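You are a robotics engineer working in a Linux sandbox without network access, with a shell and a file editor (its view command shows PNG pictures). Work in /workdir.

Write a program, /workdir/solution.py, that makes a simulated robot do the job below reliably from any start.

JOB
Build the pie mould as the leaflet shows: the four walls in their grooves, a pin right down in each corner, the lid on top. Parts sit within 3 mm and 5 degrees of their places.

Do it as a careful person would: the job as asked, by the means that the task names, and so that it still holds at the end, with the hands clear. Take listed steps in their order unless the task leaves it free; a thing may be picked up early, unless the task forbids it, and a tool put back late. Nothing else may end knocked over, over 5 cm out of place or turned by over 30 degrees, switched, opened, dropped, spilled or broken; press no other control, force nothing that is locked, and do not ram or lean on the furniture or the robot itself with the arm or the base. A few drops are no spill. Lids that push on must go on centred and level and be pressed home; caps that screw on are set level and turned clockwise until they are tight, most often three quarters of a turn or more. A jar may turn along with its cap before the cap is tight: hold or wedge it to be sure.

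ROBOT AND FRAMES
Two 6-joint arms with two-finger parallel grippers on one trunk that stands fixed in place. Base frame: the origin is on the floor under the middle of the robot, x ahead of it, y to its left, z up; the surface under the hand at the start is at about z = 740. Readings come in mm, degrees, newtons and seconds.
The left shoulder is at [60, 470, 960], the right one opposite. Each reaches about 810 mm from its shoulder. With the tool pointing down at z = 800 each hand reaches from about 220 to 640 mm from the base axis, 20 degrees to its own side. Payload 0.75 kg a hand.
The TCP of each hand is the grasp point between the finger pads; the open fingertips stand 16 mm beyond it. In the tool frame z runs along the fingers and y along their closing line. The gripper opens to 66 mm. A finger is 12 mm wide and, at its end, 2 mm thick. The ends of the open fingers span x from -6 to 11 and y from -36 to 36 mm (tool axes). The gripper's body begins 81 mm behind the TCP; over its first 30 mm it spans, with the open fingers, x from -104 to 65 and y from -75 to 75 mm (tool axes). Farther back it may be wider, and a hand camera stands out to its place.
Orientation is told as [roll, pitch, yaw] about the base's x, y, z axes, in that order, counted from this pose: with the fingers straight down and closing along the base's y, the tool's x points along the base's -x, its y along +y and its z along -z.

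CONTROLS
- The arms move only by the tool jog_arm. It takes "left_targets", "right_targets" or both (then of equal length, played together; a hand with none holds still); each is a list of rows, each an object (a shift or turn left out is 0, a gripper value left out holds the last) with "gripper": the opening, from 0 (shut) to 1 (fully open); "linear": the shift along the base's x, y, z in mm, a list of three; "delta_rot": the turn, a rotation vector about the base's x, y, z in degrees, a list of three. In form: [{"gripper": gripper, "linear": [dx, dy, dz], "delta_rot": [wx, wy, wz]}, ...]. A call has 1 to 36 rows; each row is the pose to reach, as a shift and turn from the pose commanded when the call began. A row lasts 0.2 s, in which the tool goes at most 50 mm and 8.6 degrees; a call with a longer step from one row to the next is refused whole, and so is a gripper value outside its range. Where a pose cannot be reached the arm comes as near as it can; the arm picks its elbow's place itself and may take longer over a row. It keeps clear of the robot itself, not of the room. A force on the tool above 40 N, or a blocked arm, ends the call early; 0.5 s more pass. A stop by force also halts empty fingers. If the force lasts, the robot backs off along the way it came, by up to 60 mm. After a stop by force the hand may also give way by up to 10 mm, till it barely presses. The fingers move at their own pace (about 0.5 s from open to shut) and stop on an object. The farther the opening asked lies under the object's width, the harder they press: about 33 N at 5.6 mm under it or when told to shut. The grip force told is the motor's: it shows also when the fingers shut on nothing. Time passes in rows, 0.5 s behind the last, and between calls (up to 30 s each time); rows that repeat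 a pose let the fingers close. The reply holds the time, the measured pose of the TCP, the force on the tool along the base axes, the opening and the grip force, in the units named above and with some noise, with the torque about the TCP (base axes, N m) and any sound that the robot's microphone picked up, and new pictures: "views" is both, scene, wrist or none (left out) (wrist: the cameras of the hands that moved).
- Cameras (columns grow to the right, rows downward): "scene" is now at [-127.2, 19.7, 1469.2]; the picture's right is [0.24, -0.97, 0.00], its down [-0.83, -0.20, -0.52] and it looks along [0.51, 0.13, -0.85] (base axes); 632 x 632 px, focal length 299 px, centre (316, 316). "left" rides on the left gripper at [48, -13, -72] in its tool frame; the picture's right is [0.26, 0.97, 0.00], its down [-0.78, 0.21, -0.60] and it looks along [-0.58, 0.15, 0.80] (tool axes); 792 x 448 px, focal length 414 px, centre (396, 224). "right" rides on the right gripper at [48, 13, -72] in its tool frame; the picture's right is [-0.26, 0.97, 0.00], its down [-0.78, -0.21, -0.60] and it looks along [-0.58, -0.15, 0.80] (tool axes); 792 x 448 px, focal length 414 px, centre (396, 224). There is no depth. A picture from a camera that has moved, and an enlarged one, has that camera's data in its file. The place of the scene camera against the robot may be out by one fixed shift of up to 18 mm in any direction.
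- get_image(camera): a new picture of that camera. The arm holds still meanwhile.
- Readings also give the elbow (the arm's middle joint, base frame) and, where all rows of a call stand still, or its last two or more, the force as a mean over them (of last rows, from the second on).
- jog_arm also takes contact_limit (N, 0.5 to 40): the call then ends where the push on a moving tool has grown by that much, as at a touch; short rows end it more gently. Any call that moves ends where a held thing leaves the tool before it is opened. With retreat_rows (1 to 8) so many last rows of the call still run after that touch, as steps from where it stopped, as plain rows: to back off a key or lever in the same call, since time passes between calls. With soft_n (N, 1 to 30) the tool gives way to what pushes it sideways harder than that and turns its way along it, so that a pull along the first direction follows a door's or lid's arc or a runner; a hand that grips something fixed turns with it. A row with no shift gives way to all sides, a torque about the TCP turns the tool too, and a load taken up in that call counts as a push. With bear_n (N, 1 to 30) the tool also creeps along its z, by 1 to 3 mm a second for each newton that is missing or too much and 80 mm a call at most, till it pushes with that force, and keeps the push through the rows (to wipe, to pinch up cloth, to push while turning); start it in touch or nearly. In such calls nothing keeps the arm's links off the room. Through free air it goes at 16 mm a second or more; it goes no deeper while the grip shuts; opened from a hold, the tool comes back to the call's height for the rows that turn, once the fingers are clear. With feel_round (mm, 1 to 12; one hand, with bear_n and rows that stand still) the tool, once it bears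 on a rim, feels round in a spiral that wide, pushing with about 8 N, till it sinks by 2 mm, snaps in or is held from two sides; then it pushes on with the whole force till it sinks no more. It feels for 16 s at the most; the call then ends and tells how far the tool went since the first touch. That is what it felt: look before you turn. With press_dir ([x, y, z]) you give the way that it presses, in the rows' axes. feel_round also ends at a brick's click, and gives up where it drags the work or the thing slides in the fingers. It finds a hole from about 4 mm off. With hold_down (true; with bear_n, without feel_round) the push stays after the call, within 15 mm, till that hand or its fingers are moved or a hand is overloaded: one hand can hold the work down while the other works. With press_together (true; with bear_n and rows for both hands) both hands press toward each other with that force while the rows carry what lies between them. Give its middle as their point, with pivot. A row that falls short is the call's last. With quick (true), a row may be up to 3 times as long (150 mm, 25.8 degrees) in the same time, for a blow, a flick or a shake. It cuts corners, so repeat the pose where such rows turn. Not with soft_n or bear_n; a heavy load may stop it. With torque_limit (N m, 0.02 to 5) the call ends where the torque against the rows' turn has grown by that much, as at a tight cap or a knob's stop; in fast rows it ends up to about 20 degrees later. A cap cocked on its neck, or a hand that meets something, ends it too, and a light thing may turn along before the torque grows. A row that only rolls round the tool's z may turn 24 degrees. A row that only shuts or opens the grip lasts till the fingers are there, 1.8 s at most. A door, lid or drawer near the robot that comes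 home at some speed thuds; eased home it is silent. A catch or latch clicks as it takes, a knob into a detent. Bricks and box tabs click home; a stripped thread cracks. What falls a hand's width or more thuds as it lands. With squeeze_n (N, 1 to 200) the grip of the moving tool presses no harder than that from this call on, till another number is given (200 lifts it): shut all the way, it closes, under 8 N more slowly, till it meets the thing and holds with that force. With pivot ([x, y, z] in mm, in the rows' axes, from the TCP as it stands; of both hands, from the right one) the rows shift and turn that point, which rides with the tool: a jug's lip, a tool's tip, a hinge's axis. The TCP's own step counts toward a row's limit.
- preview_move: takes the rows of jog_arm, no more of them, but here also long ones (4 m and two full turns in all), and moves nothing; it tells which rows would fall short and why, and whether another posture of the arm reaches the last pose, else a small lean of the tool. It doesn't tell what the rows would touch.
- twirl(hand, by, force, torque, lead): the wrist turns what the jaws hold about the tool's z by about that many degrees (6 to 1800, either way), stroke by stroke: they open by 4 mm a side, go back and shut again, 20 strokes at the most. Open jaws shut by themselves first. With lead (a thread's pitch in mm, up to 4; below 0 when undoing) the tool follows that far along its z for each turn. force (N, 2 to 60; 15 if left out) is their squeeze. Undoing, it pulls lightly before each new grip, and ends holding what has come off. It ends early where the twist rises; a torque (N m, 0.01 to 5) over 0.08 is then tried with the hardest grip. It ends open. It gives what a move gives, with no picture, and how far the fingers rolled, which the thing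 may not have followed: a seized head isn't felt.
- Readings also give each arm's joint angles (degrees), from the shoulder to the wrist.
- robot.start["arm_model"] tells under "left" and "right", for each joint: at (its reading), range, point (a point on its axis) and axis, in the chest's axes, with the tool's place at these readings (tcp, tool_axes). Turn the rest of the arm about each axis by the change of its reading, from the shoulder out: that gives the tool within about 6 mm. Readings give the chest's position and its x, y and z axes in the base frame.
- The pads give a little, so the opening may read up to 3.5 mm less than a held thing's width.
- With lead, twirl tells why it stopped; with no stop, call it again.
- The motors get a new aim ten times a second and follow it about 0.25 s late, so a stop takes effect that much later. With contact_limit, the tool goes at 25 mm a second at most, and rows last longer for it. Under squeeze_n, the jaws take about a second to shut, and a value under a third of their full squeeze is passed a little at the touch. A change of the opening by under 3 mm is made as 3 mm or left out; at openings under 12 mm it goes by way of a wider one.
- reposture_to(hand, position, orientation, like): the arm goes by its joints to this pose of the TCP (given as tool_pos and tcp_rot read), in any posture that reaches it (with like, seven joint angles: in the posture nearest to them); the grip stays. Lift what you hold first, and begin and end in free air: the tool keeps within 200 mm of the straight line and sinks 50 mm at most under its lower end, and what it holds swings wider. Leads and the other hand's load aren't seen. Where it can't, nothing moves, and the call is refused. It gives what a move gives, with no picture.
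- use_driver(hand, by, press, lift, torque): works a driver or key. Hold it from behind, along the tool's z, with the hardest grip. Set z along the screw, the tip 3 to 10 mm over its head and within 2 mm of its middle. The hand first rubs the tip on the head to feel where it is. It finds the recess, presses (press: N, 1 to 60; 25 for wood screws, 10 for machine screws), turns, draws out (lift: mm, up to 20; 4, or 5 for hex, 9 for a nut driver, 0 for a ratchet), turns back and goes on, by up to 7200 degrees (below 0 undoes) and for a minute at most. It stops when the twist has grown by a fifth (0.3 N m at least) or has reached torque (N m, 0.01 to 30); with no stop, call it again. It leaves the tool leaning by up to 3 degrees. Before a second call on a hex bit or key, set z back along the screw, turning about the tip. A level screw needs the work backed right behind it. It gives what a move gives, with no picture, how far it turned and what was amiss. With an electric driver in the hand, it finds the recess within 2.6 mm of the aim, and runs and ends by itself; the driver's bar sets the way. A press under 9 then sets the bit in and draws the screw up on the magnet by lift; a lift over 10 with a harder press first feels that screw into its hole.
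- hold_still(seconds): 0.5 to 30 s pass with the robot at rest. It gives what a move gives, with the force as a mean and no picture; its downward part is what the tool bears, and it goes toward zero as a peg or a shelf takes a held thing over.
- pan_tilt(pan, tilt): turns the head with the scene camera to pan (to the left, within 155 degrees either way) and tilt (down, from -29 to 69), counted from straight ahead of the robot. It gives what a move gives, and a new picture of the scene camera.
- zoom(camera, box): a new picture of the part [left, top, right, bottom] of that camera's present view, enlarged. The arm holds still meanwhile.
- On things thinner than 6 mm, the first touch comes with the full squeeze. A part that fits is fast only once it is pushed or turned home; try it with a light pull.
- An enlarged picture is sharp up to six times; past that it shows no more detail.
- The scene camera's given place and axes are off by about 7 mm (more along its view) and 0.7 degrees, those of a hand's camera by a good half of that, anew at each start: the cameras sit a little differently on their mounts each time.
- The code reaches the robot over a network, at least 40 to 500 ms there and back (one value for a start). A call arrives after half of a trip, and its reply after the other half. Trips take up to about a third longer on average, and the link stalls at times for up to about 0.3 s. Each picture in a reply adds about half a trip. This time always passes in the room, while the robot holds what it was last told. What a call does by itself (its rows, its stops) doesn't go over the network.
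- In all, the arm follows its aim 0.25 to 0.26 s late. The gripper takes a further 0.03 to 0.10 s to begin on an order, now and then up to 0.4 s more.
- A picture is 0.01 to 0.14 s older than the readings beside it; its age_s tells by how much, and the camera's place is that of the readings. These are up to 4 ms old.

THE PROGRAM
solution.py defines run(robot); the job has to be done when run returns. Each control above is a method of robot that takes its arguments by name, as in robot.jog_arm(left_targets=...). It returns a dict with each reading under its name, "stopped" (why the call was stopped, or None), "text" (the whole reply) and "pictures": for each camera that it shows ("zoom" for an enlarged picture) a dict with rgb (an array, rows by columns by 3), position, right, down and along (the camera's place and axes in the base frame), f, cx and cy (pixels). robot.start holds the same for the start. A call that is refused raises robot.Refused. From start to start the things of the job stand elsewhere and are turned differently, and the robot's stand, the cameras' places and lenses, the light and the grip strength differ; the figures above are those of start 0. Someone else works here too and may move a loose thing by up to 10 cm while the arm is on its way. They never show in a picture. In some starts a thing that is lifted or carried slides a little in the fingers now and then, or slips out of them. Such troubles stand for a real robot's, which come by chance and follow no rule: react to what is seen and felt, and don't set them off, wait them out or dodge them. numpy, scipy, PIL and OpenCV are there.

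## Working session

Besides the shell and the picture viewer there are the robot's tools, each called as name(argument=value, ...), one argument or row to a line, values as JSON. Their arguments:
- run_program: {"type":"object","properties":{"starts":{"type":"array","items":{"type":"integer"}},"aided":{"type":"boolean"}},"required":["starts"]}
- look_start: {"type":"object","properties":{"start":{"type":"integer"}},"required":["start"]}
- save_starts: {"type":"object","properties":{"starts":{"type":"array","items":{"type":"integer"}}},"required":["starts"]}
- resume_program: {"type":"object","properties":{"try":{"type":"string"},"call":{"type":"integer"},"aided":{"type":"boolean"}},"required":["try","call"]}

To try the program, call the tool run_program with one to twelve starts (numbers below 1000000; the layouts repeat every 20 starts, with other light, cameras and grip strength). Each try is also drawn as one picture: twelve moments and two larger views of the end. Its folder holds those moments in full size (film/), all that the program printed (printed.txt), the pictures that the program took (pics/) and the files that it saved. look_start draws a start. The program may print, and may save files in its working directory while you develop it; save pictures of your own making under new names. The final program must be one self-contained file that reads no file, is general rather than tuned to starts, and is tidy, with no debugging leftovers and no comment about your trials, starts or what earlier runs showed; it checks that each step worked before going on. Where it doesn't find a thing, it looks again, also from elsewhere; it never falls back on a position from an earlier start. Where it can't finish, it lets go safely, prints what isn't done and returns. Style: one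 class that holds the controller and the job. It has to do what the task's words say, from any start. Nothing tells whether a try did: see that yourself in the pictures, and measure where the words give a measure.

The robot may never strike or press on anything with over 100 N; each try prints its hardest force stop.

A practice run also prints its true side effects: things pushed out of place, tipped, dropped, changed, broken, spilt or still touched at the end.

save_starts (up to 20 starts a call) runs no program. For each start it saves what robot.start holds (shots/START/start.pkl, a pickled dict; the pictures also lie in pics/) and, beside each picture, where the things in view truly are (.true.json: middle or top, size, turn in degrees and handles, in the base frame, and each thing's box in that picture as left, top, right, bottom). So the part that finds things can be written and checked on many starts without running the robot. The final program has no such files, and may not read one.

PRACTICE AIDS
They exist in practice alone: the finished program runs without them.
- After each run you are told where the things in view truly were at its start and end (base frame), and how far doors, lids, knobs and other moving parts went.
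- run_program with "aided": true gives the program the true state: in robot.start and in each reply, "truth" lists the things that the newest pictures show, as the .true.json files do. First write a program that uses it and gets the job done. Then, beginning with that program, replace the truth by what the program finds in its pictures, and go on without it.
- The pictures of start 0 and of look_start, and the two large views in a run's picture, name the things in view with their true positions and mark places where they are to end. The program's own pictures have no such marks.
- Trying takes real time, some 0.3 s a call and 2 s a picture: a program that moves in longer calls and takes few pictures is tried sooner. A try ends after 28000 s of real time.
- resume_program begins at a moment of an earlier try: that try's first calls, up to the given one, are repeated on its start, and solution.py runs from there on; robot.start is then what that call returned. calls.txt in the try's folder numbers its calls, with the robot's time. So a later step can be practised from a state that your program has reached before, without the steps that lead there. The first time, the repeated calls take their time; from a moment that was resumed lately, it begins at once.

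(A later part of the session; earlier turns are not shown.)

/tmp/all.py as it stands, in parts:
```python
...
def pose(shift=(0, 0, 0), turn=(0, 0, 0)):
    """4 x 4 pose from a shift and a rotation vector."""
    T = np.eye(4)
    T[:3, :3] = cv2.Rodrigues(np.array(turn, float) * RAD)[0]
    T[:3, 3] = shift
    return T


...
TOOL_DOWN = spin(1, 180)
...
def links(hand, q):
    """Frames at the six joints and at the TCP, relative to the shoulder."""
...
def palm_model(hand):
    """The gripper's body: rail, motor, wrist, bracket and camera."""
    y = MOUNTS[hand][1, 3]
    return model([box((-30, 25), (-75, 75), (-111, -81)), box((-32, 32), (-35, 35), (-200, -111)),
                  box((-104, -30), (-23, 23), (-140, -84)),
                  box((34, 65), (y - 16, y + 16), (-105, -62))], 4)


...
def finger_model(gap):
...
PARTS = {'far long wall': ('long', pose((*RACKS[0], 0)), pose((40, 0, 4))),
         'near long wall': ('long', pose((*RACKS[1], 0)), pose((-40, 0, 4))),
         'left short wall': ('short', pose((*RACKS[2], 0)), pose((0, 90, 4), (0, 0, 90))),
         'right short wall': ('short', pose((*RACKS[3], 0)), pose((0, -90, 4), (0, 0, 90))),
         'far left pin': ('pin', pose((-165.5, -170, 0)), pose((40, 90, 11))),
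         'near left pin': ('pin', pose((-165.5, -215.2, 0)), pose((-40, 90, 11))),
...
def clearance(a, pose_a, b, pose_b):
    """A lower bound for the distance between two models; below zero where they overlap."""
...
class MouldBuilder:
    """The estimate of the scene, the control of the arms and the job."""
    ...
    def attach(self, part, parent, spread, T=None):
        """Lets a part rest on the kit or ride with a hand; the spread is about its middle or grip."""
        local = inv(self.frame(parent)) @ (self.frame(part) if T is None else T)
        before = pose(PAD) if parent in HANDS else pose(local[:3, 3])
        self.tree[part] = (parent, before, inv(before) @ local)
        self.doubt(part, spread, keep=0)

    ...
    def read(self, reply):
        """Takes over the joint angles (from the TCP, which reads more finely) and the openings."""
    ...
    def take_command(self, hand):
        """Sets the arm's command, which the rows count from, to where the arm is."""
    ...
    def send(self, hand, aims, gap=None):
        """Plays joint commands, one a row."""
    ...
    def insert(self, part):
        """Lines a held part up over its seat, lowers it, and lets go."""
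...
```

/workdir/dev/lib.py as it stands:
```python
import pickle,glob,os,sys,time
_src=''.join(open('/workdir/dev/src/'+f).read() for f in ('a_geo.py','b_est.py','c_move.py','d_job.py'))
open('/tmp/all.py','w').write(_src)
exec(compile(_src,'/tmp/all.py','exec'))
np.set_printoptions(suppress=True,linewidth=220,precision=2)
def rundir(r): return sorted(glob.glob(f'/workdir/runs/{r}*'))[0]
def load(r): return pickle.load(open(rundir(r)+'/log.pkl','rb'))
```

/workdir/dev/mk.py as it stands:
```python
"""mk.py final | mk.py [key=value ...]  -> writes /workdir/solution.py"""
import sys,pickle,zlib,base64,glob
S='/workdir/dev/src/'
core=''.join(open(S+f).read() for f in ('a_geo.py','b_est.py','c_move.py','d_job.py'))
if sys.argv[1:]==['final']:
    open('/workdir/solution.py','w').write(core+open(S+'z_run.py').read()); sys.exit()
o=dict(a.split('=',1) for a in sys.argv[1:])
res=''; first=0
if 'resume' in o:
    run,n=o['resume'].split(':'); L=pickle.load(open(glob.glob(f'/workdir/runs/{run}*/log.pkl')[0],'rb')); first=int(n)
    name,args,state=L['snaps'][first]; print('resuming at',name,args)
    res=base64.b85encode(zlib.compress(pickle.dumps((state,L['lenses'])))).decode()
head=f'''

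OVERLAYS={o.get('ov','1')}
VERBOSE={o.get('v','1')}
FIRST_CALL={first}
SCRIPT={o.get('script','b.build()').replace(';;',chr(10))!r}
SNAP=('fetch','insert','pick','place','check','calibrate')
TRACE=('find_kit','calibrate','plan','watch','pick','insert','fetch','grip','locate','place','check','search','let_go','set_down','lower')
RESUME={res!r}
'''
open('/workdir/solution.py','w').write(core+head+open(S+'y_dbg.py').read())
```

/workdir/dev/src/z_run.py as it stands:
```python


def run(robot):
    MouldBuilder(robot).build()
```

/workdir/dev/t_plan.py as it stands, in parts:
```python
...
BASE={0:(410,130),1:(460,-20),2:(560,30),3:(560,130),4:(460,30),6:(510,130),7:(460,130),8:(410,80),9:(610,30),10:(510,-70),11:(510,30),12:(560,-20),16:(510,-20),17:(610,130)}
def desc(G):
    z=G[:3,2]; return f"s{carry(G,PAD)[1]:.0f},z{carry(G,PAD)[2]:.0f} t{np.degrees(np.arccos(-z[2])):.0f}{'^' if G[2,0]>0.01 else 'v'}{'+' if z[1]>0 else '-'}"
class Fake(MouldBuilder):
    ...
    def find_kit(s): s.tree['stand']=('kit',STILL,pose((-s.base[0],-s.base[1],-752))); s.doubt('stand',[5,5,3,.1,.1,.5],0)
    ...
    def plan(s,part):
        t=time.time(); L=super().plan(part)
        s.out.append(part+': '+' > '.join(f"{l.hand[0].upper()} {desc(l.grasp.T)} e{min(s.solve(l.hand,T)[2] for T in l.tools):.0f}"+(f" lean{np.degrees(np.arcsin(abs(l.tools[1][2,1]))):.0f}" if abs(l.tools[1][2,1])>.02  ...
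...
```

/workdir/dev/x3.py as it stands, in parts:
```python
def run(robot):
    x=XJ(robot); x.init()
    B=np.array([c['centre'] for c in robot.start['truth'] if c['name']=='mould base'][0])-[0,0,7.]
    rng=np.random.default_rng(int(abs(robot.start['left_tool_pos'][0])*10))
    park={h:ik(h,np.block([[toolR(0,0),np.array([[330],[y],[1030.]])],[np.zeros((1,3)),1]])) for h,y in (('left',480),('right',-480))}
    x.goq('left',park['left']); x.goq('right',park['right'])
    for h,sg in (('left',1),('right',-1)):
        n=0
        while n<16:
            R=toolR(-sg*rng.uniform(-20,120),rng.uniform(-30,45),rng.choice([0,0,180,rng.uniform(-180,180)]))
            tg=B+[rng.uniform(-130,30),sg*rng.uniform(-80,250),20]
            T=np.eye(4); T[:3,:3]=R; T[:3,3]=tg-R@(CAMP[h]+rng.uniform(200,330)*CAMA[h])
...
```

```bash
cd /workdir/dev; cat > t_mv3.py <<'EOF'
from lib import *
L=load(sys.argv[1]); lines=[l for l in open(rundir(sys.argv[1])+'/printed.txt')]
q0=np.array([39.6,35,60,13.8,72,100.]); T0=links('left',q0)[-1]
for e,l in zip(L['log'][2:],lines):
    r=e['reply']; j=np.delete(r['left_joint angles'],2)
    print(e['n'],l.strip()[:95].replace('  ',' '),'J',np.array2string(j-q0,precision=1,floatmode='fixed'),r['left_tool_pos'],r['left_tcp_rot'])
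EOF
python3 t_mv3.py 010_start4 | sed -n '1,32p;58,75p'
```

```text
3 back [-3. -3. -3. -3. 3. 3.] [-2.77 -0.70 -2.07 -3.04 2.95 2.78] J [-2.8 -0.7 -2.1 -3.0  3.0  2.8] [488.6, 104.0, 971.3] [-10.1, 13.3, 66.4]
4 fast [0. 0. 0. 0. 0. 0.] [-0.13 0.66 0.18 -0.23 -0.08 0.12] J [-0.2  0.6  0.2 -0.1 -0.1  0.0] [467.5, 76.7, 948.6] [-9.5, 15.4, 62.2]
5 back [-3. -3. -3. -3. 3. 3.] [-2.90 -1.00 -1.64 -2.85 2.61 2.61] J [-2.9 -1.0 -1.7 -2.7  2.7  2.5] [488.8, 104.8, 972.0] [-10.3, 13.5, 66.4]
6 fast [0. 0. 0. 0. 0. 0.] [-0.16 0.30 0.35 -0.52 -0.01 0.47] J [-0.2  0.3  0.4 -0.5 -0.1  0.4] [467.7, 78.2, 950.9] [-9.6, 15.2, 62.5]
7 back [-3. -3. -3. -3. 3. 3.] [-3.02 -0.98 -1.84 -2.93 2.99 2.73] J [-3.0 -1.0 -1.8 -2.9  3.0  2.7] [489.2, 106.2, 972.7] [-10.1, 13.4, 66.6]
8 fast [0. 0. 0. 0. 0. 0.] [-0.31 0.54 0.12 -0.25 0.18 0.27] J [-0.3  0.6  0.1 -0.2  0.2  0.2] [468.3, 78.4, 950.0] [-9.4, 15.4, 62.5]
9 back [-3. -3. -3. -3. 3. 3.] [-2.86 -0.89 -2.12 -2.85 3.07 2.73] J [-2.9 -1.0 -1.9 -2.8  2.9  2.7] [488.6, 104.3, 973.5] [-10.2, 13.5, 66.4]
10 fast [0. 0. 0. 0. 0. 0.] [-0.26 0.61 -0.15 -0.23 0.40 0.17] J [-0.3  0.6 -0.2 -0.2  0.4  0.1] [468.1, 77.8, 950.7] [-9.4, 15.4, 62.3]
11 back [-3. -3. -3. -3. 3. 3.] [-2.86 -0.98 -1.98 -2.75 2.99 2.71] J [-2.8 -1.0 -2.0 -2.8  3.0  2.7] [488.2, 104.2, 973.6] [-10.2, 13.6, 66.4]
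12 slow [0. 0. 0. 0. 0. 0.] [-0.23 0.45 0.49 -0.32 -0.07 0.20] J [-0.2  0.4  0.5 -0.2 -0.1  0.1] [467.5, 78.4, 948.8] [-9.4, 15.3, 62.4]
13 back [-3. -3. -3. -3. 3. 3.] [-2.86 -0.91 -1.97 -3.02 3.07 2.71] J [-2.9 -0.9 -2.0 -3.0  3.1  2.6] [488.5, 105.1, 972.6] [-10.1, 13.3, 66.4]
14 slow [0. 0. 0. 0. 0. 0.] [-0.35 0.33 0.48 -0.29 -0.19 0.31] J [-0.4  0.3  0.4 -0.2 -0.2  0.2] [468.6, 78.9, 950.1] [-9.6, 15.4, 62.6]
15 back [-3. -3. -3. -3. 3. 3.] [-2.83 -0.87 -2.13 -3.11 3.15 2.58] J [-2.8 -0.8 -2.2 -3.1  3.2  2.5] [488.7, 104.9, 973.1] [-10.2, 13.2, 66.2]
16 slow [0. 0. 0. 0. 0. 0.] [-0.30 0.53 0.61 -0.26 0.16 0.36] J [-0.3  0.6  0.5 -0.2  0.3  0.2] [466.8, 79.5, 947.1] [-8.9, 15.3, 62.7]
17 back [-3. -3. -3. -3. 3. 3.] [-2.84 -0.87 -2.05 -3.05 3.09 2.84] J [-2.9 -0.9 -2.0 -3.0  3.1  2.7] [488.6, 104.9, 972.7] [-10.1, 13.3, 66.5]
18 slow [0. 0. 0. 0. 0. 0.] [-0.28 0.47 0.28 -0.24 -0.00 0.19] J [-0.3  0.5  0.3 -0.2 -0.1  0.1] [468.1, 78.2, 949.8] [-9.5, 15.4, 62.4]
19 hold [0. 0. 0. 0. 0. 0.] [-0.27 0.44 0.38 -0.24 -0.07 0.19] J [-0.3  0.5  0.3 -0.2 -0.1  0.1] [467.9, 78.2, 949.6] [-9.5, 15.4, 62.4]
20 hold [0. 0. 0. 0. 0. 0.] [-0.25 0.44 0.43 -0.24 -0.12 0.19] J [-0.3  0.5  0.3 -0.2 -0.1  0.1] [467.8, 78.1, 949.3] [-9.5, 15.4, 62.4]
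21 hold [0. 0. 0. 0. 0. 0.] [-0.24 0.56 0.25 -0.23 0.03 0.21] J [-0.2  0.5  0.4 -0.2 -0.1  0.1] [467.8, 77.9, 949.1] [-9.4, 15.4, 62.4]
22 up [ 0.1 0.1 0.1 0.1 -0.1 -0.1] [-0.17 0.59 0.38 -0.23 -0.21 0.15] J [-0.2  0.5  0.5 -0.2 -0.3  0.1] [467.6, 77.2, 948.2] [-9.5, 15.4, 62.3]
23 up [ 0.2 0.2 0.2 0.2 -0.2 -0.2] [-0.14 0.93 0.45 -0.06 0.25 0.12] J [-0.1  0.9  0.5 -0.1  0.2  0.1] [465.5, 77.7, 944.3] [-8.6, 15.4, 62.4]
24 up [ 0.3 0.3 0.3 0.3 -0.3 -0.3] [0.06 0.95 0.51 0.01 0.02 0.20] J [0.1 0.9 0.5 0.0 0.0 0.1] [464.4, 75.8, 943.9] [-8.7, 15.5, 62.3]
25 up [ 0.4 0.4 0.4 0.4 -0.4 -0.4] [0.11 1.25 0.44 0.09 0.11 0.07] J [0.1 1.2 0.5 0.1 0.0 0.0] [463.8, 75.3, 941.4] [-8.4, 15.5, 62.2]
26 up [ 0.5 0.5 0.5 0.5 -0.5 -0.5] [ 0.24 1.17 0.61 0.31 -0.24 -0.25] J [ 0.2  1.2  0.5  0.3 -0.2 -0.3] [463.0, 73.6, 941.6] [-8.7, 15.7, 61.8]
27 up [ 0.6 0.6 0.6 0.6 -0.6 -0.6] [ 0.26 1.15 0.75 0.44 -0.43 -0.47] J [ 0.3  1.2  0.6  0.4 -0.4 -0.5] [462.7, 73.1, 941.2] [-8.8, 15.8, 61.6]
28 up [ 0.7 0.7 0.7 0.7 -0.7 -0.7] [ 0.37 1.25 0.84 0.45 -0.54 -0.41] J [ 0.4  1.2  0.9  0.4 -0.6 -0.5] [461.9, 72.3, 939.8] [-8.7, 15.8, 61.6]
29 up [ 0.8 0.8 0.8 0.8 -0.8 -0.8] [ 0.51 1.18 1.32 0.46 -1.05 -0.47] J [ 0.5  1.2  1.2  0.5 -1.0 -0.5] [460.9, 71.5, 937.9] [-8.8, 15.8, 61.5]
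30 up [ 0.9 0.9 0.9 0.9 -0.9 -0.9] [ 0.53 1.59 1.22 1.05 -0.75 -0.94] J [ 0.5  1.6  1.3  1.1 -0.8 -1.0] [458.9, 70.3, 934.8] [-8.2, 16.2, 61.2]
31 up [ 1. 1. 1. 1. -1. -1.] [ 0.55 1.62 1.18 1.05 -0.75 -0.93] J [ 0.6  1.6  1.3  1.1 -0.8 -1.0] [458.9, 70.1, 934.7] [-8.2, 16.2, 61.2]
32 down [ 0.9 0.9 0.9 0.9 -0.9 -0.9] [ 0.56 1.65 1.18 1.07 -0.75 -1.02] J [ 0.6  1.6  1.3  1.1 -0.8 -1.1] [458.8, 70.0, 934.5] [-8.2, 16.2, 61.1]
33 down [ 0.8 0.8 0.8 0.8 -0.8 -0.8] [ 0.57 1.69 1.07 0.70 -0.33 -0.94] J [ 0.6  1.6  1.3  0.7 -0.5 -1.0] [458.6, 71.4, 934.1] [-7.9, 15.8, 61.1]
34 down [ 0.7 0.7 0.7 0.7 -0.7 -0.7] [ 0.58 1.71 1.04 0.70 -0.33 -0.92] J [ 0.6  1.6  1.2  0.7 -0.5 -1.0] [458.6, 71.3, 934.1] [-7.9, 15.8, 61.1]
60 mid [-1.15 -0.8 -1.1 -1.2  1.2  1.2 ] [-1.08 0.84 -0.62 -1.43 1.08 1.05] J [-1.1  0.8 -0.6 -1.4  1.1  1.0] [475.5, 87.0, 949.9] [-9.0, 14.3, 63.8]
61 mid [-1.15 -0.8 -1.1 -1.2  1.2  1.2 ] [-1.09 0.81 -0.56 -1.43 1.05 1.04] J [-1.1  0.8 -0.6 -1.4  1.1  1.0] [475.4, 87.1, 949.9] [-9.0, 14.3, 63.8]
62 elb+ [-1.15 -0.8 -1.  -1.2  1.2  1.2 ] [-1.09 0.81 -0.56 -1.43 1.05 1.04] J [-1.1  0.8 -0.6 -1.4  1.1  1.0] [475.4, 87.1, 949.9] [-9.0, 14.3, 63.8]
63 elb+ [-1.15 -0.8 -0.9 -1.2  1.2  1.2 ] [-1.10 0.80 -0.36 -1.43 0.84 1.08] J [-1.1  0.8 -0.3 -1.4  0.9  1.0] [475.5, 87.3, 948.9] [-9.0, 14.3, 63.9]
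64 elb+ [-1.15 -0.8 -0.8 -1.2  1.2  1.2 ] [-1.08 0.74 -0.25 -1.27 1.07 1.06] J [-1.1  0.8 -0.3 -1.2  1.1  1.0] [474.1, 87.4, 948.8] [-8.7, 14.4, 63.9]
65 elb+ [-1.15 -0.8 -0.7 -1.2  1.2  1.2 ] [-1.12 0.73 -0.23 -1.16 1.04 1.01] J [-1.1  0.8 -0.3 -1.2  1.0  1.0] [474.1, 87.4, 948.9] [-8.7, 14.5, 63.9]
66 elb+ [-1.15 -0.8 -0.6 -1.2  1.2  1.2 ] [-1.11 0.77 -0.21 -1.18 0.96 1.10] J [-1.1  0.7 -0.2 -1.2  0.9  1.0] [474.3, 87.3, 948.4] [-8.7, 14.5, 64.0]
67 elb+ [-1.15 -0.8 -0.5 -1.2  1.2  1.2 ] [-1.10 0.80 -0.23 -1.26 1.58 1.11] J [-1.1  0.7 -0.1 -1.2  1.5  1.0] [472.7, 88.6, 947.8] [-8.1, 14.3, 64.0]
68 elb+ [-1.15 -0.8 -0.4 -1.2  1.2  1.2 ] [-1.10 0.79 -0.26 -1.26 1.61 1.11] J [-1.1  0.7 -0.1 -1.2  1.5  1.0] [472.7, 88.6, 948.0] [-8.1, 14.3, 64.0]
69 elb+ [-1.15 -0.8 -0.3 -1.2  1.2  1.2 ] [-1.10 0.72 -0.09 -1.20 1.31 1.09] J [-1.1  0.7 -0.1 -1.2  1.3  1.0] [472.9, 88.2, 948.0] [-8.3, 14.4, 64.0]
70 elb+ [-1.15 -0.8 -0.2 -1.2  1.2  1.2 ] [-1.13 0.69 0.21 -1.19 1.03 1.10] J [-1.1  0.7  0.2 -1.2  1.0  1.0] [473.0, 88.6, 946.7] [-8.3, 14.4, 64.1]
71 elb+ [-1.15 -0.8 -0.1 -1.2  1.2  1.2 ] [-1.12 0.70 0.32 -1.19 0.90 1.09] J [-1.1  0.7  0.3 -1.2  0.9  1.0] [472.9, 88.5, 946.0] [-8.3, 14.4, 64.1]
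72 elb+ [-1.15 -0.8  0.  -1.2  1.2  1.2 ] [-1.12 0.73 0.30 -1.19 1.41 1.06] J [-1.1  0.7  0.3 -1.2  1.4  1.0] [471.6, 89.5, 945.5] [-7.8, 14.3, 64.1]
73 elb+ [-1.15 -0.8  0.1 -1.2  1.2  1.2 ] [-1.12 0.73 0.29 -1.19 1.42 1.06] J [-1.1  0.7  0.3 -1.2  1.4  1.0] [471.6, 89.5, 945.6] [-7.8, 14.3, 64.1]
74 elb- [-1.15 -0.8  0.  -1.2  1.2  1.2 ] [-1.13 0.71 0.31 -1.18 1.41 1.05] J [-1.1  0.7  0.3 -1.2  1.4  1.0] [471.6, 89.6, 945.6] [-7.8, 14.3, 64.1]
75 elb- [-1.15 -0.8 -0.1 -1.2  1.2  1.2 ] [-1.09 0.67 0.35 -1.29 1.43 1.11] J [-1.1  0.7  0.3 -1.2  1.5  1.0] [471.4, 89.7, 945.7] [-7.8, 14.2, 64.1]
76 elb- [-1.15 -0.8 -0.2 -1.2  1.2  1.2 ] [-1.11 0.69 0.11 -1.26 1.84 1.13] J [-1.1  0.7  0.1 -1.2  1.8  1.0] [471.0, 90.0, 946.7] [-7.6, 14.2, 64.1]
77 elb- [-1.15 -0.8 -0.3 -1.2  1.2  1.2 ] [-1.11 0.71 0.01 -1.27 1.92 1.15] J [-1.1  0.7  0.1 -1.2  1.8  1.0] [471.1, 89.9, 947.0] [-7.6, 14.2, 64.1]
```

```bash
cd /workdir; cat > /tmp/exp.py <<'EOF'
h='left'
b.take_command(h)
q0=np.array([39.6,35,60,13.8,72,100.])
b.send(h,list(np.linspace(b.aim[h],q0,12))+[q0]*2)
def show(tag):
    r=b.robot.log[-1]['reply']; print(tag,np.array2string(b.aim[h]-q0,precision=2),np.array2string(np.delete(r['left_joint angles'],2)-q0,precision=1,floatmode='fixed'),r['left_tool_pos'],r['left_tcp_rot'],r['left_ft_force'],r['left_wrist_torque'])
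def go(tag,aims):
    b.send(h,[q0+a for a in aims]); show(tag)
def centre():
    go('dither',[np.ones(6)*1.5*(-.7)**(k//2) for k in range(16)]+[np.zeros(6)]*2)
centre(); z=np.zeros(6); e=np.eye(6)
for k in range(6): go('zero1',[z])
for k in range(3): go('zero10',[z]*10)
for k in range(8): go('tiny',[z+0.003*(k%2)])
for k in range(3): go('tiny10',[z+0.003*(i%2) for i in range(10)])
for k in range(1,9): go('twist',[.2*k*e[5]])
for k in range(1,6): go('twist2',[(1.6+2*k)*e[5]])
centre()
for k in range(1,9): go('waist',[.1*k*e[0]])
for k in range(1,5): go('waist1',[(.8+k)*e[0]])
centre()
for k in range(1,13): go('wrist',[.1*k*e[4]])
def rep(tag,a):
    aim=q0+a; T=pose((60,470,960))@links(h,aim)[-1]
    ang=Rotation.from_matrix((T@TOOL_DOWN)[:3,:3]).as_euler('xyz',degrees=True)
    b.read(b.robot.reposture_to(hand=h,position=T[:3,3].tolist(),orientation=ang.tolist(),like=np.insert(aim,2,0).tolist())); b.aim[h]=aim; show(tag)
centre()
for k in range(1,13): rep('rep_elb',.1*k*e[2])
EOF
python3 dev/mk.py "script=$(cat /tmp/exp.py)"
```

```text
(no output)
```

run_program(
  starts=[4],
)

```text
start 4: the program ran to its end; ended at 97 s after 75 calls; force stops 0; side effects: none; picture: runs/011_start4/film.png
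truly, at the start (base frame, mm): long mould wall middle [295.0, 265.0, 788.0], turned -90.0 degrees; short mould wall middle [415.0, 325.0, 788.0], turned -90.0 degrees; long mould wall middle [355.0, 265.0, 788.0], turned -90.0 degrees; short mould wall middle [415.0, 203.0, 788.0], turned -90.0 degrees; corner pin middle [294.0, -140.0, 792.0], turned -90.0 degrees; corner pin middle [294.0, -185.0, 792.0], turned -90.0 degrees; corner pin middle [294.0, -231.0, 792.0], turned -90.0 degrees; corner pin middle [294.0, -275.0, 792.0], turned -90.0 degrees; wooden mould lid middle [390.0, -205.0, 773.0], turned -90.0 degrees; mould board middle [430.0, 30.0, 761.0], turned -90.0 degrees; mould base middle [460.0, 30.0, 759.0], turned -90.0 degrees
truly, at the end (base frame, mm): long mould wall middle [295.0, 265.0, 788.0], turned -90.0 degrees; short mould wall middle [415.0, 325.0, 788.0], turned -90.0 degrees; long mould wall middle [355.0, 265.0, 788.0], turned -90.0 degrees; short mould wall middle [415.0, 203.0, 788.0], turned -90.0 degrees; corner pin middle [294.0, -140.0, 792.0], turned -90.0 degrees; corner pin middle [294.0, -185.0, 792.0], turned -90.0 degrees; corner pin middle [294.0, -231.0, 792.0], turned -90.0 degrees; corner pin middle [294.0, -275.0, 792.0], turned -90.0 degrees; wooden mould lid middle [390.0, -205.0, 773.0], turned -90.0 degrees; mould base middle [460.0, 30.0, 759.0], turned -90.0 degrees; mould board middle [430.0, 30.0, 761.0], turned -90.0 degrees; leaflet middle [745.0, 73.0, 873.0], turned -95.0 degrees
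0.8 0.0 0.7 0.0] [461.5, 77.9, 941.1] [-7.7, 15.2, 62.2] [-0.2, -0.6, 0.3] [-0.08, -0.02, -0.02]
wrist [0.  0.  0.  0.  0.9 0. ] [0.1 1.0 0.8 0.0 0.7 0.0] [461.5, 77.9, 941.1] [-7.7, 15.2, 62.2] [0.7, -0.4, 0.4] [-0.06, 0.0, 0.01]
wrist [0. 0. 0. 0. 1. 0.] [0.1 1.0 0.8 0.0 0.6 0.0] [461.6, 77.8, 941.1] [-7.8, 15.2, 62.2] [2.3, -1.6, 1.5] [0.06, 0.11, -0.02]
wrist [0.  0.  0.  0.  1.1 0. ] [0.1 1.0 0.8 0.0 0.9 0.0] [460.8, 78.4, 940.8] [-7.5, 15.2, 62.2] [-2.0, 1.1, -0.4] [-0.08, -0.07, 0.01]
wrist [0.  0.  0.  0.  1.2 0. ] [0.1 1.0 0.8 0.0 0.9 0.0] [460.8, 78.4, 940.9] [-7.5, 15.2, 62.2] [-1.5, 1.3, -1.3] [-0.11, 0.0, 0.03]
dither [0. 0. 0. 0. 0. 0.] [ 0.0  1.2  0.5 -0.1  0.0  0.1] [465.0, 76.9, 941.3] [-8.5, 15.2, 62.4] [-1.8, 2.2, -0.4] [-0.11, -0.02, -0.01]
rep_elb [0.  0.  0.1 0.  0.  0. ] [ 0.0  1.2  0.5 -0.1  0.0  0.1] [465.0, 76.8, 941.3] [-8.5, 15.2, 62.4] [6.7, -3.5, 1.3] [0.02, 0.12, -0.04]
rep_elb [0.  0.  0.2 0.  0.  0. ] [ 0.0  1.2  0.5 -0.2  0.0  0.1] [465.0, 76.8, 941.2] [-8.5, 15.3, 62.4] [5.6, -4.3, 2.0] [0.01, 0.11, -0.05]
rep_elb [0.  0.  0.3 0.  0.  0. ] [ 0.0  1.2  0.8 -0.2 -0.3  0.1] [465.1, 76.9, 939.8] [-8.5, 15.2, 62.5] [7.9, -5.8, 2.1] [0.04, 0.14, -0.03]
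rep_elb [0.  0.  0.4 0.  0.  0. ] [ 0.0  1.2  1.0 -0.2 -0.5  0.1] [465.0, 77.2, 938.9] [-8.5, 15.2, 62.5] [8.3, -6.6, 1.2] [0.02, 0.1, -0.01]
rep_elb [0.  0.  0.5 0.  0.  0. ] [ 0.0  1.2  1.0 -0.2 -0.1  0.0] [464.1, 77.8, 938.8] [-8.2, 15.1, 62.4] [3.5, -2.7, 0.1] [-0.07, -0.01, 0.14]
rep_elb [0.  0.  0.6 0.  0.  0. ] [ 0.0  1.2  1.1  0.0 -0.2  0.0] [463.9, 77.4, 938.8] [-8.2, 15.3, 62.4] [3.2, -3.2, 0.7] [0.01, -0.01, 0.01]
rep_elb [0.  0.  0.7 0.  0.  0. ] [ 0.0  1.2  1.1 -0.1  0.1  0.0] [463.2, 77.9, 938.3] [-7.9, 15.2, 62.4] [-1.1, -0.6, -0.7] [-0.04, 0.02, 0.04]
rep_elb [0.  0.  0.8 0.  0.  0. ] [ 0.0  1.2  1.1 -0.1 -0.1  0.0] [463.6, 77.7, 938.3] [-8.1, 15.2, 62.4] [6.5, -5.6, 1.6] [0.02, 0.1, -0.05]
rep_elb [0.  0.  0.9 0.  0.  0. ] [ 0.0  1.2  1.1 -0.1 -0.1  0.0] [463.5, 77.7, 938.2] [-8.1, 15.2, 62.4] [6.5, -4.3, 2.5] [0.06, 0.13, -0.02]
rep_elb [0. 0. 1. 0. 0. 0.] [ 0.0  1.2  1.6 -0.1 -0.3  0.0] [462.6, 78.5, 935.5] [-7.8, 15.1, 62.5] [5.0, -3.9, -0.8] [-0.09, 0.01, 0.02]
rep_elb [0.  0.  1.1 0.  0.  0. ] [ 0.0  1.1  1.6 -0.1 -0.3  0.0] [462.5, 78.7, 935.4] [-7.8, 15.1, 62.5] [7.4, -5.3, 2.5] [0.02, 0.14, -0.04]
rep_elb [0.  0.  1.2 0.  0.  0. ] [ 0.0  1.1  1.6 -0.1 -0.2  0.0] [462.2, 79.0, 935.3] [-7.7, 15.1, 62.5] [3.2, -3.8, 1.1] [-0.13, -0.07, 0.03]
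cpu 0.901920046
```

```bash
cd /workdir; sed -e 's/  */ /g' runs/011_start4/printed.txt | head -62
```

```text
dither [0. 0. 0. 0. 0. 0.] [ 0.1 1.1 0.3 -0.1 0.1 -0.1] [465.0, 75.7, 943.4] [-8.8, 15.3, 62.0] [5.0, -3.2, 1.7] [0.04, 0.12, -0.11]
zero1 [0. 0. 0. 0. 0. 0.] [ 0.1 1.1 0.3 -0.1 0.1 -0.1] [465.0, 75.8, 943.3] [-8.8, 15.3, 62.0] [4.5, -3.8, 1.3] [0.01, 0.1, -0.13]
zero1 [0. 0. 0. 0. 0. 0.] [ 0.1 1.1 0.3 -0.1 0.1 -0.1] [464.9, 75.8, 943.2] [-8.8, 15.3, 62.0] [4.3, -3.2, 2.0] [0.03, 0.07, -0.1]
zero1 [0. 0. 0. 0. 0. 0.] [ 0.1 1.1 0.3 -0.1 0.1 -0.1] [464.9, 75.9, 943.1] [-8.7, 15.3, 62.0] [4.5, -3.2, 1.0] [0.03, 0.08, -0.11]
zero1 [0. 0. 0. 0. 0. 0.] [ 0.1 1.1 0.4 -0.1 0.1 -0.1] [464.9, 75.9, 943.0] [-8.7, 15.3, 62.0] [3.9, -2.9, 0.8] [0.04, 0.05, -0.12]
zero1 [0. 0. 0. 0. 0. 0.] [ 0.1 1.1 0.4 -0.1 0.1 -0.1] [464.9, 76.0, 943.0] [-8.7, 15.3, 62.0] [3.9, -1.5, 1.1] [0.01, 0.1, -0.09]
zero1 [0. 0. 0. 0. 0. 0.] [ 0.1 1.1 0.4 -0.1 0.1 -0.1] [464.9, 76.0, 942.9] [-8.7, 15.3, 62.0] [3.2, -2.9, 0.9] [-0.02, 0.05, -0.08]
zero10 [0. 0. 0. 0. 0. 0.] [ 0.1 1.1 0.4 -0.1 0.1 -0.1] [464.8, 76.0, 943.0] [-8.7, 15.3, 62.0] [2.5, -2.7, 1.2] [0.0, 0.07, -0.14]
zero10 [0. 0. 0. 0. 0. 0.] [ 0.1 1.1 0.5 -0.1 0.1 -0.1] [464.8, 76.1, 942.9] [-8.7, 15.3, 62.1] [1.2, -0.5, -0.1] [-0.01, 0.05, -0.09]
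zero10 [0. 0. 0. 0. 0. 0.] [ 0.1 1.1 0.5 -0.1 0.1 -0.1] [464.8, 76.1, 942.8] [-8.7, 15.3, 62.1] [1.5, -0.1, 0.1] [-0.01, 0.06, -0.09]
tiny [0. 0. 0. 0. 0. 0.] [ 0.1 1.1 0.5 -0.1 0.1 -0.1] [464.8, 76.1, 942.8] [-8.7, 15.3, 62.1] [0.1, -0.4, 1.4] [-0.03, 0.06, -0.11]
tiny [0. 0. 0. 0. 0. 0.] [ 0.1 1.1 0.5 -0.1 0.1 -0.1] [464.8, 76.1, 942.8] [-8.7, 15.3, 62.1] [1.2, 0.1, -0.3] [0.02, 0.03, -0.11]
tiny [0. 0. 0. 0. 0. 0.] [ 0.1 1.1 0.5 -0.1 0.0 -0.1] [464.8, 76.1, 942.7] [-8.7, 15.3, 62.1] [1.3, -0.4, -0.2] [-0.01, 0.04, -0.11]
tiny [0. 0. 0. 0. 0. 0.] [ 0.1 1.1 0.5 -0.1 0.0 -0.1] [464.8, 76.2, 942.7] [-8.7, 15.3, 62.1] [0.4, -0.2, 0.9] [0.0, 0.06, -0.05]
tiny [0. 0. 0. 0. 0. 0.] [ 0.1 1.1 0.5 -0.1 0.0 0.0] [464.8, 76.2, 942.7] [-8.7, 15.3, 62.1] [0.4, -1.0, 0.6] [0.0, 0.01, -0.06]
tiny [0. 0. 0. 0. 0. 0.] [ 0.1 1.1 0.5 -0.1 0.0 0.0] [464.8, 76.2, 942.7] [-8.7, 15.3, 62.1] [1.7, -0.3, 0.5] [-0.01, 0.04, -0.11]
tiny [0. 0. 0. 0. 0. 0.] [ 0.1 1.1 0.5 -0.1 0.0 0.0] [464.8, 76.2, 942.7] [-8.7, 15.3, 62.1] [1.3, 0.1, 0.7] [0.03, 0.02, -0.08]
tiny [0. 0. 0. 0. 0. 0.] [ 0.1 1.1 0.5 -0.1 0.0 0.0] [464.8, 76.2, 942.7] [-8.7, 15.3, 62.1] [1.6, -1.3, 1.7] [0.02, 0.08, -0.13]
tiny10 [0. 0. 0. 0. 0. 0.] [ 0.1 1.1 0.5 -0.1 0.0 0.0] [464.7, 76.2, 942.6] [-8.6, 15.2, 62.1] [2.7, -1.8, -0.1] [0.0, 0.05, -0.06]
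tiny10 [0. 0. 0. 0. 0. 0.] [ 0.1 1.1 0.5 -0.1 0.0 0.0] [464.7, 76.2, 942.5] [-8.6, 15.2, 62.1] [2.1, -1.4, 0.7] [0.04, 0.07, -0.06]
tiny10 [0. 0. 0. 0. 0. 0.] [ 0.1 1.1 0.5 -0.2 0.0 0.0] [464.7, 76.3, 942.5] [-8.6, 15.2, 62.1] [1.3, -0.5, 0.2] [0.03, 0.04, -0.07]
twist [0. 0. 0. 0. 0. 0.2] [ 0.1 1.1 0.5 -0.2 0.0 0.0] [464.7, 76.3, 942.5] [-8.6, 15.2, 62.1] [1.6, -0.7, -0.2] [0.06, 0.07, -0.04]
twist [0. 0. 0. 0. 0. 0.4] [ 0.1 1.1 0.5 -0.2 0.0 0.0] [464.7, 76.3, 942.5] [-8.6, 15.2, 62.1] [1.1, -0.2, 0.0] [0.03, 0.05, -0.05]
twist [0. 0. 0. 0. 0. 0.6] [ 0.1 1.1 0.6 -0.1 -0.2 0.0] [465.3, 75.7, 942.6] [-8.9, 15.3, 62.2] [6.8, -5.0, 2.3] [0.09, 0.01, -0.1]
twist [0. 0. 0. 0. 0. 0.8] [ 0.1 1.1 0.6 -0.1 -0.3 0.0] [465.2, 75.7, 942.5] [-8.8, 15.3, 62.2] [5.6, -5.5, 1.7] [0.12, -0.01, -0.15]
twist [0. 0. 0. 0. 0. 1.] [ 0.1 1.1 0.6 -0.1 0.0 0.8] [464.4, 76.4, 942.2] [-8.3, 15.4, 63.0] [0.5, 0.1, -0.2] [-0.06, -0.12, -0.06]
twist [0. 0. 0. 0. 0. 1.2] [ 0.1 1.1 0.6 -0.1 0.0 0.8] [464.3, 76.4, 942.1] [-8.3, 15.4, 63.0] [0.4, -0.2, 0.3] [-0.06, -0.1, -0.03]
twist [0. 0. 0. 0. 0. 1.4] [ 0.1 1.1 0.6 -0.1 0.1 0.8] [464.3, 76.4, 942.1] [-8.3, 15.4, 63.0] [-0.3, -1.0, 0.1] [-0.05, -0.07, -0.02]
twist [0. 0. 0. 0. 0. 1.6] [ 0.1 1.1 0.6 0.0 -0.2 0.8] [464.5, 75.7, 942.4] [-8.5, 15.5, 63.0] [0.5, -0.6, 0.2] [0.07, -0.07, -0.13]
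twist2 [0. 0. 0. 0. 0. 3.6] [ 0.1 1.1 0.6 -0.2 -0.1 3.4] [464.9, 76.5, 942.1] [-7.8, 15.7, 65.7] [5.0, -2.2, 1.3] [0.01, 0.12, -0.14]
twist2 [0. 0. 0. 0. 0. 5.6] [ 0.1 1.1 0.6 -0.1 -0.4 5.0] [465.6, 75.8, 942.3] [-7.5, 16.0, 67.3] [6.2, -4.4, 2.4] [0.08, 0.01, -0.12]
twist2 [0. 0. 0. 0. 0. 7.6] [ 0.1 1.1 0.6 -0.1 0.1 7.2] [464.0, 76.8, 942.0] [-6.4, 16.2, 69.6] [-2.4, 2.2, -0.7] [0.1, 0.02, -0.12]
twist2 [0. 0. 0. 0. 0. 9.6] [ 0.1 1.1 0.6 0.0 -0.3 8.9] [464.9, 75.7, 942.1] [-6.3, 16.6, 71.4] [5.7, -5.0, 2.1] [0.08, 0.05, -0.13]
twist2 [ 0. 0. 0. 0. 0. 11.6] [ 0.1 1.1 0.7 -0.1 -0.1 10.9] [464.5, 76.5, 941.9] [-5.5, 16.6, 73.5] [2.0, -1.7, 0.6] [-0.04, 0.07, -0.09]
dither [0. 0. 0. 0. 0. 0.] [ 0.1 1.0 1.1 -0.1 -0.1 -0.2] [463.4, 77.3, 939.5] [-8.3, 15.1, 62.1] [-4.5, 3.4, -2.7] [-0.05, -0.07, 0.01]
waist [0.1 0. 0. 0. 0. 0. ] [ 0.1 1.0 1.0 -0.1 -0.1 -0.2] [463.3, 77.4, 939.7] [-8.3, 15.1, 62.1] [-4.7, 3.9, -2.8] [-0.04, -0.04, -0.04]
waist [0.2 0. 0. 0. 0. 0. ] [ 0.1 1.0 1.0 -0.1 -0.1 -0.2] [463.4, 77.3, 939.9] [-8.3, 15.1, 62.1] [-6.6, 6.2, -3.0] [-0.03, 0.08, -0.09]
waist [0.3 0. 0. 0. 0. 0. ] [ 0.1 1.0 1.0 -0.1 -0.1 -0.2] [463.5, 77.1, 940.0] [-8.4, 15.1, 62.1] [-2.4, 2.4, -1.9] [0.04, 0.09, -0.09]
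waist [0.4 0. 0. 0. 0. 0. ] [ 0.2 1.0 1.0 -0.2 -0.1 -0.1] [462.8, 76.6, 940.1] [-8.3, 15.1, 62.1] [-3.0, 4.5, -2.1] [0.03, 0.11, -0.07]
waist [0.5 0. 0. 0. 0. 0. ] [ 0.3 1.0 1.0 -0.2 -0.1 0.1] [462.2, 75.8, 940.3] [-8.3, 15.1, 62.1] [-2.4, 4.0, -0.3] [0.01, 0.08, -0.1]
waist [0.6 0. 0. 0. 0. 0. ] [ 0.3 1.0 0.9 -0.1 0.2 0.1] [461.0, 75.7, 940.2] [-8.1, 15.2, 62.1] [-9.3, 7.3, -3.2] [0.02, -0.12, 0.13]
waist [0.7 0. 0. 0. 0. 0. ] [ 0.3 1.1 0.7 -0.1 0.3 0.1] [461.3, 74.9, 941.3] [-8.2, 15.3, 62.0] [-6.2, 5.4, -2.2] [0.02, -0.05, 0.04]
waist [0.8 0. 0. 0. 0. 0. ] [ 0.5 1.1 0.7 -0.1 0.0 0.1] [460.9, 73.4, 941.4] [-8.4, 15.3, 61.8] [2.4, -1.1, 0.2] [0.04, 0.14, 0.03]
waist1 [1.8 0. 0. 0. 0. 0. ] [1.5 1.0 0.7 0.1 0.0 0.0] [453.8, 66.3, 941.7] [-8.5, 15.4, 60.8] [1.3, -0.6, -0.2] [0.03, -0.09, 0.12]
waist1 [2.8 0. 0. 0. 0. 0. ] [ 2.6 1.0 0.8 0.0 -0.1 -0.1] [446.2, 58.6, 941.8] [-8.6, 15.4, 59.6] [0.8, -0.2, -0.3] [-0.11, 0.01, 0.08]
waist1 [3.8 0. 0. 0. 0. 0. ] [ 3.5 1.0 0.7 0.0 0.1 -0.1] [439.3, 53.2, 941.8] [-8.4, 15.3, 58.7] [-2.1, 2.8, -1.0] [0.04, -0.1, -0.04]
waist1 [4.8 0. 0. 0. 0. 0. ] [ 4.5 1.0 0.7 0.0 0.1 -0.1] [431.6, 46.4, 941.8] [-8.4, 15.3, 57.7] [-1.1, 1.1, -0.6] [0.08, -0.03, -0.11]
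dither [0. 0. 0. 0. 0. 0.] [ 0.1 1.0 0.6 0.0 -0.2 0.0] [464.6, 75.5, 942.9] [-8.8, 15.4, 62.1] [0.9, -0.8, 0.4] [-0.05, -0.05, 0.07]
wrist [0. 0. 0. 0. 0.1 0. ] [ 0.1 1.0 0.6 0.0 -0.1 0.0] [464.5, 75.7, 942.8] [-8.8, 15.4, 62.1] [1.7, -2.0, 1.3] [-0.05, 0.06, 0.04]
wrist [0. 0. 0. 0. 0.2 0. ] [ 0.1 1.0 0.6 0.0 -0.1 0.0] [464.5, 75.7, 942.7] [-8.8, 15.4, 62.1] [3.4, -2.4, 1.6] [-0.04, 0.04, 0.01]
wrist [0. 0. 0. 0. 0.3 0. ] [ 0.1 1.0 0.7 0.0 -0.2 0.0] [464.4, 76.0, 942.4] [-8.7, 15.4, 62.2] [6.0, -4.2, 1.2] [-0.06, 0.05, 0.01]
wrist [0. 0. 0. 0. 0.4 0. ] [ 0.1 1.0 0.8 -0.1 -0.2 0.0] [464.4, 76.1, 942.3] [-8.7, 15.3, 62.2] [4.4, -2.4, 1.2] [-0.08, -0.01, 0.05]
wrist [0. 0. 0. 0. 0.5 0. ] [0.1 1.0 0.9 0.0 0.3 0.0] [462.4, 77.1, 941.0] [-8.1, 15.3, 62.2] [-1.3, 0.0, -0.3] [-0.02, -0.12, 0.05]
wrist [0. 0. 0. 0. 0.6 0. ] [0.1 1.0 0.9 0.1 0.3 0.0] [462.2, 77.1, 941.0] [-8.0, 15.3, 62.2] [2.1, -2.1, 0.4] [0.12, 0.02, -0.03]
wrist [0. 0. 0. 0. 0.7 0. ] [0.1 1.0 0.9 0.0 0.7 0.0] [461.5, 77.9, 941.0] [-7.7, 15.2, 62.2] [-7.8, 5.3, -2.2] [-0.11, -0.04, 0.0]
wrist [0. 0. 0. 0. 0.8 0. ] [0.1 1.0 0.8 0.0 0.7 0.0] [461.5, 77.9, 941.1] [-7.7, 15.2, 62.2] [-0.2, -0.6, 0.3] [-0.08, -0.02, -0.02]
wrist [0. 0. 0. 0. 0.9 0. ] [0.1 1.0 0.8 0.0 0.7 0.0] [461.5, 77.9, 941.1] [-7.7, 15.2, 62.2] [0.7, -0.4, 0.4] [-0.06, 0.0, 0.01]
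wrist [0. 0. 0. 0. 1. 0.] [0.1 1.0 0.8 0.0 0.6 0.0] [461.6, 77.8, 941.1] [-7.8, 15.2, 62.2] [2.3, -1.6, 1.5] [0.06, 0.11, -0.02]
wrist [0. 0. 0. 0. 1.1 0. ] [0.1 1.0 0.8 0.0 0.9 0.0] [460.8, 78.4, 940.8] [-7.5, 15.2, 62.2] [-2.0, 1.1, -0.4] [-0.08, -0.07, 0.01]
wrist [0. 0. 0. 0. 1.2 0. ] [0.1 1.0 0.8 0.0 0.9 0.0] [460.8, 78.4, 940.9] [-7.5, 15.2, 62.2] [-1.5, 1.3, -1.3] [-0.11, 0.0, 0.03]
dither [0. 0. 0. 0. 0. 0.] [ 0.0 1.2 0.5 -0.1 0.0 0.1] [465.0, 76.9, 941.3] [-8.5, 15.2, 62.4] [-1.8, 2.2, -0.4] [-0.11, -0.02, -0.01]
rep_elb [0. 0. 0.1 0. 0. 0. ] [ 0.0 1.2 0.5 -0.1 0.0 0.1] [465.0, 76.8, 941.3] [-8.5, 15.2, 62.4] [6.7, -3.5, 1.3] [0.02, 0.12, -0.04]
```

```bash
cd /workdir/dev; cat > t_dbg.py <<'EOF'
from t_plan import *
import collections
st=int(sys.argv[1]); part=sys.argv[2] if len(sys.argv)>2 else 'right short wall'
d=pickle.load(open(f'/workdir/shots/{st}/start.pkl','rb')); b=Fake(Record(start=d)); b.base=BASE[st]; b.out=[]; b.cal=False; b.find_kit()
for p in PARTS:
    if p==part: break
    b.attach(p,'kit',[1]*6,PARTS[p][2])
try: MouldBuilder.plan(b,part); print('planned')
except LookupError as e:
    L=e.__traceback__.tb_next.tb_frame.f_locals
    G=L['all_grasps']
    print(len(G),len(L['starts']),len(L['pairs']))
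    for c,h,i in L['givers'][:250:12]: print('giver',round(c,1),h,desc(G[i].T))
    for c,h,i in sorted(L['takers'])[:200:8]: print('taker',round(c,1),h,desc(G[i].T))
    ap=[]
    for c,g,i,t,j in L['pairs']:
        a,bb=G[i],G[j]
        apart=min(clearance(m,a.T,th,bb.T) for m in (finger_model(a.width),palm_model(g)) for th in (finger_model(bb.width),palm_model(t)))
        ap.append((apart,c,desc(a.T),desc(bb.T),(L['efforts'](g,i)+L['efforts'](t,j)).min() if apart>0 else 0))
    for r in sorted(ap)[::-1][:15]: print(r)
EOF
OMP_NUM_THREADS=1 python3 t_dbg.py 11
```

```text
632 619 335
giver 0.4 left s0,z61 t0v+
giver 0.6 left s7,z61 t0v-
giver 0.7 left s0,z61 t10v+
giver 0.8 left s0,z61 t15^+
giver 1.0 left s0,z61 t25^-
giver 1.2 left s-7,z61 t20v-
giver 1.3 left s0,z61 t30^-
giver 1.4 left s7,z61 t25v-
giver 1.6 left s-14,z61 t15v-
giver 1.8 left s0,z65 t0v-
giver 1.9 left s-7,z61 t30v-
giver 2.0 left s0,z65 t15^-
giver 2.0 left s-7,z65 t0v+
giver 2.1 left s7,z61 t25^+
giver 2.2 left s21,z61 t0v+
giver 2.2 left s-7,z61 t35v-
giver 2.3 left s21,z61 t5v+
giver 2.4 left s-21,z61 t15^-
giver 2.5 left s-21,z61 t15v-
giver 2.6 left s-7,z61 t45^-
giver 2.6 left s14,z65 t5v+
taker 0.7 right s0,z61 t10^-
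taker 0.9 right s-7,z61 t10v+
taker 0.9 right s0,z61 t10v-
taker 1.0 right s0,z61 t20v-
taker 1.2 right s-7,z61 t20v+
taker 1.3 right s0,z61 t30^-
taker 1.4 right s-14,z61 t10v+
taker 1.5 right s-14,z61 t5^+
taker 1.6 right s0,z61 t30v-
taker 1.7 right s-14,z61 t20^-
taker 1.8 right s-14,z61 t20^+
taker 1.9 right s-7,z61 t30v-
taker 2.0 right s-14,z61 t5v+
taker 2.1 right s0,z65 t15v-
taker 2.2 right s-7,z65 t10^+
taker 2.2 right s-14,z61 t10^-
taker 2.3 right s-7,z65 t15v-
taker 2.3 right s-14,z61 t30v+
taker 2.4 right s0,z65 t25^-
taker 2.4 right s0,z61 t40v-
taker 2.4 right s-7,z65 t10^-
taker 2.5 right s-21,z61 t5v+
taker 2.6 right s-7,z65 t25^+
taker 2.6 right s-21,z61 t20^-
taker 2.7 right s-14,z61 t35v+
(np.float64(6.212119078316345), np.float64(6.048609117590557), 's7,z61 t35^-', 's-14,z65 t40v+', np.float64(0.0))
(np.float64(5.785068631595336), np.float64(6.162691700159593), 's14,z61 t35v-', 's-7,z65 t40^+', np.float64(0.0))
(np.float64(5.592575395044108), np.float64(6.460755051548097), 's-14,z61 t20^+', 's7,z65 t50v-', np.float64(0.0))
(np.float64(5.592575395044104), np.float64(6.170539046814376), 's14,z61 t20^-', 's-7,z65 t50v+', np.float64(0.0))
(np.float64(5.488170289680703), np.float64(6.2873636817509535), 's14,z61 t25^-', 's-7,z65 t50v+', np.float64(0.0))
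(np.float64(5.386944169082852), np.float64(5.873533392145907), 's14,z61 t25^-', 's-7,z65 t45v+', np.float64(0.0))
(np.float64(4.94840589706881), np.float64(6.31896616235726), 's7,z61 t40v-', 's-14,z65 t35^+', np.float64(0.0))
(np.float64(4.341082866167259), np.float64(6.598904047576356), 's7,z61 t45v-', 's-14,z65 t35^+', np.float64(0.0))
(np.float64(3.9991810618719406), np.float64(6.130596300338248), 's7,z61 t45v-', 's-14,z65 t30^+', np.float64(0.0))
(np.float64(3.6007981326286966), np.float64(5.778178755970112), 's7,z61 t30^-', 's-14,z65 t40v+', np.float64(0.0))
(np.float64(2.1299656902810398), np.float64(6.50598056282812), 's14,z61 t35v-', 's-14,z65 t35^+', np.float64(0.0))
(np.float64(2.0970043718899944), np.float64(6.065398615052425), 's14,z61 t25^-', 's-14,z65 t40v+', np.float64(0.0))
(np.float64(1.889429550176203), np.float64(5.744075279281679), 's7,z61 t35^-', 's-14,z65 t35v+', np.float64(0.0))
(np.float64(1.7617130209362557), np.float64(4.681333684417839), 's14,z61 t25^-', 's-7,z61 t45v+', np.float64(0.0))
(np.float64(1.7617130209362415), np.float64(4.636801005061641), 's7,z61 t45v-', 's-14,z61 t25^+', np.float64(0.0))
```

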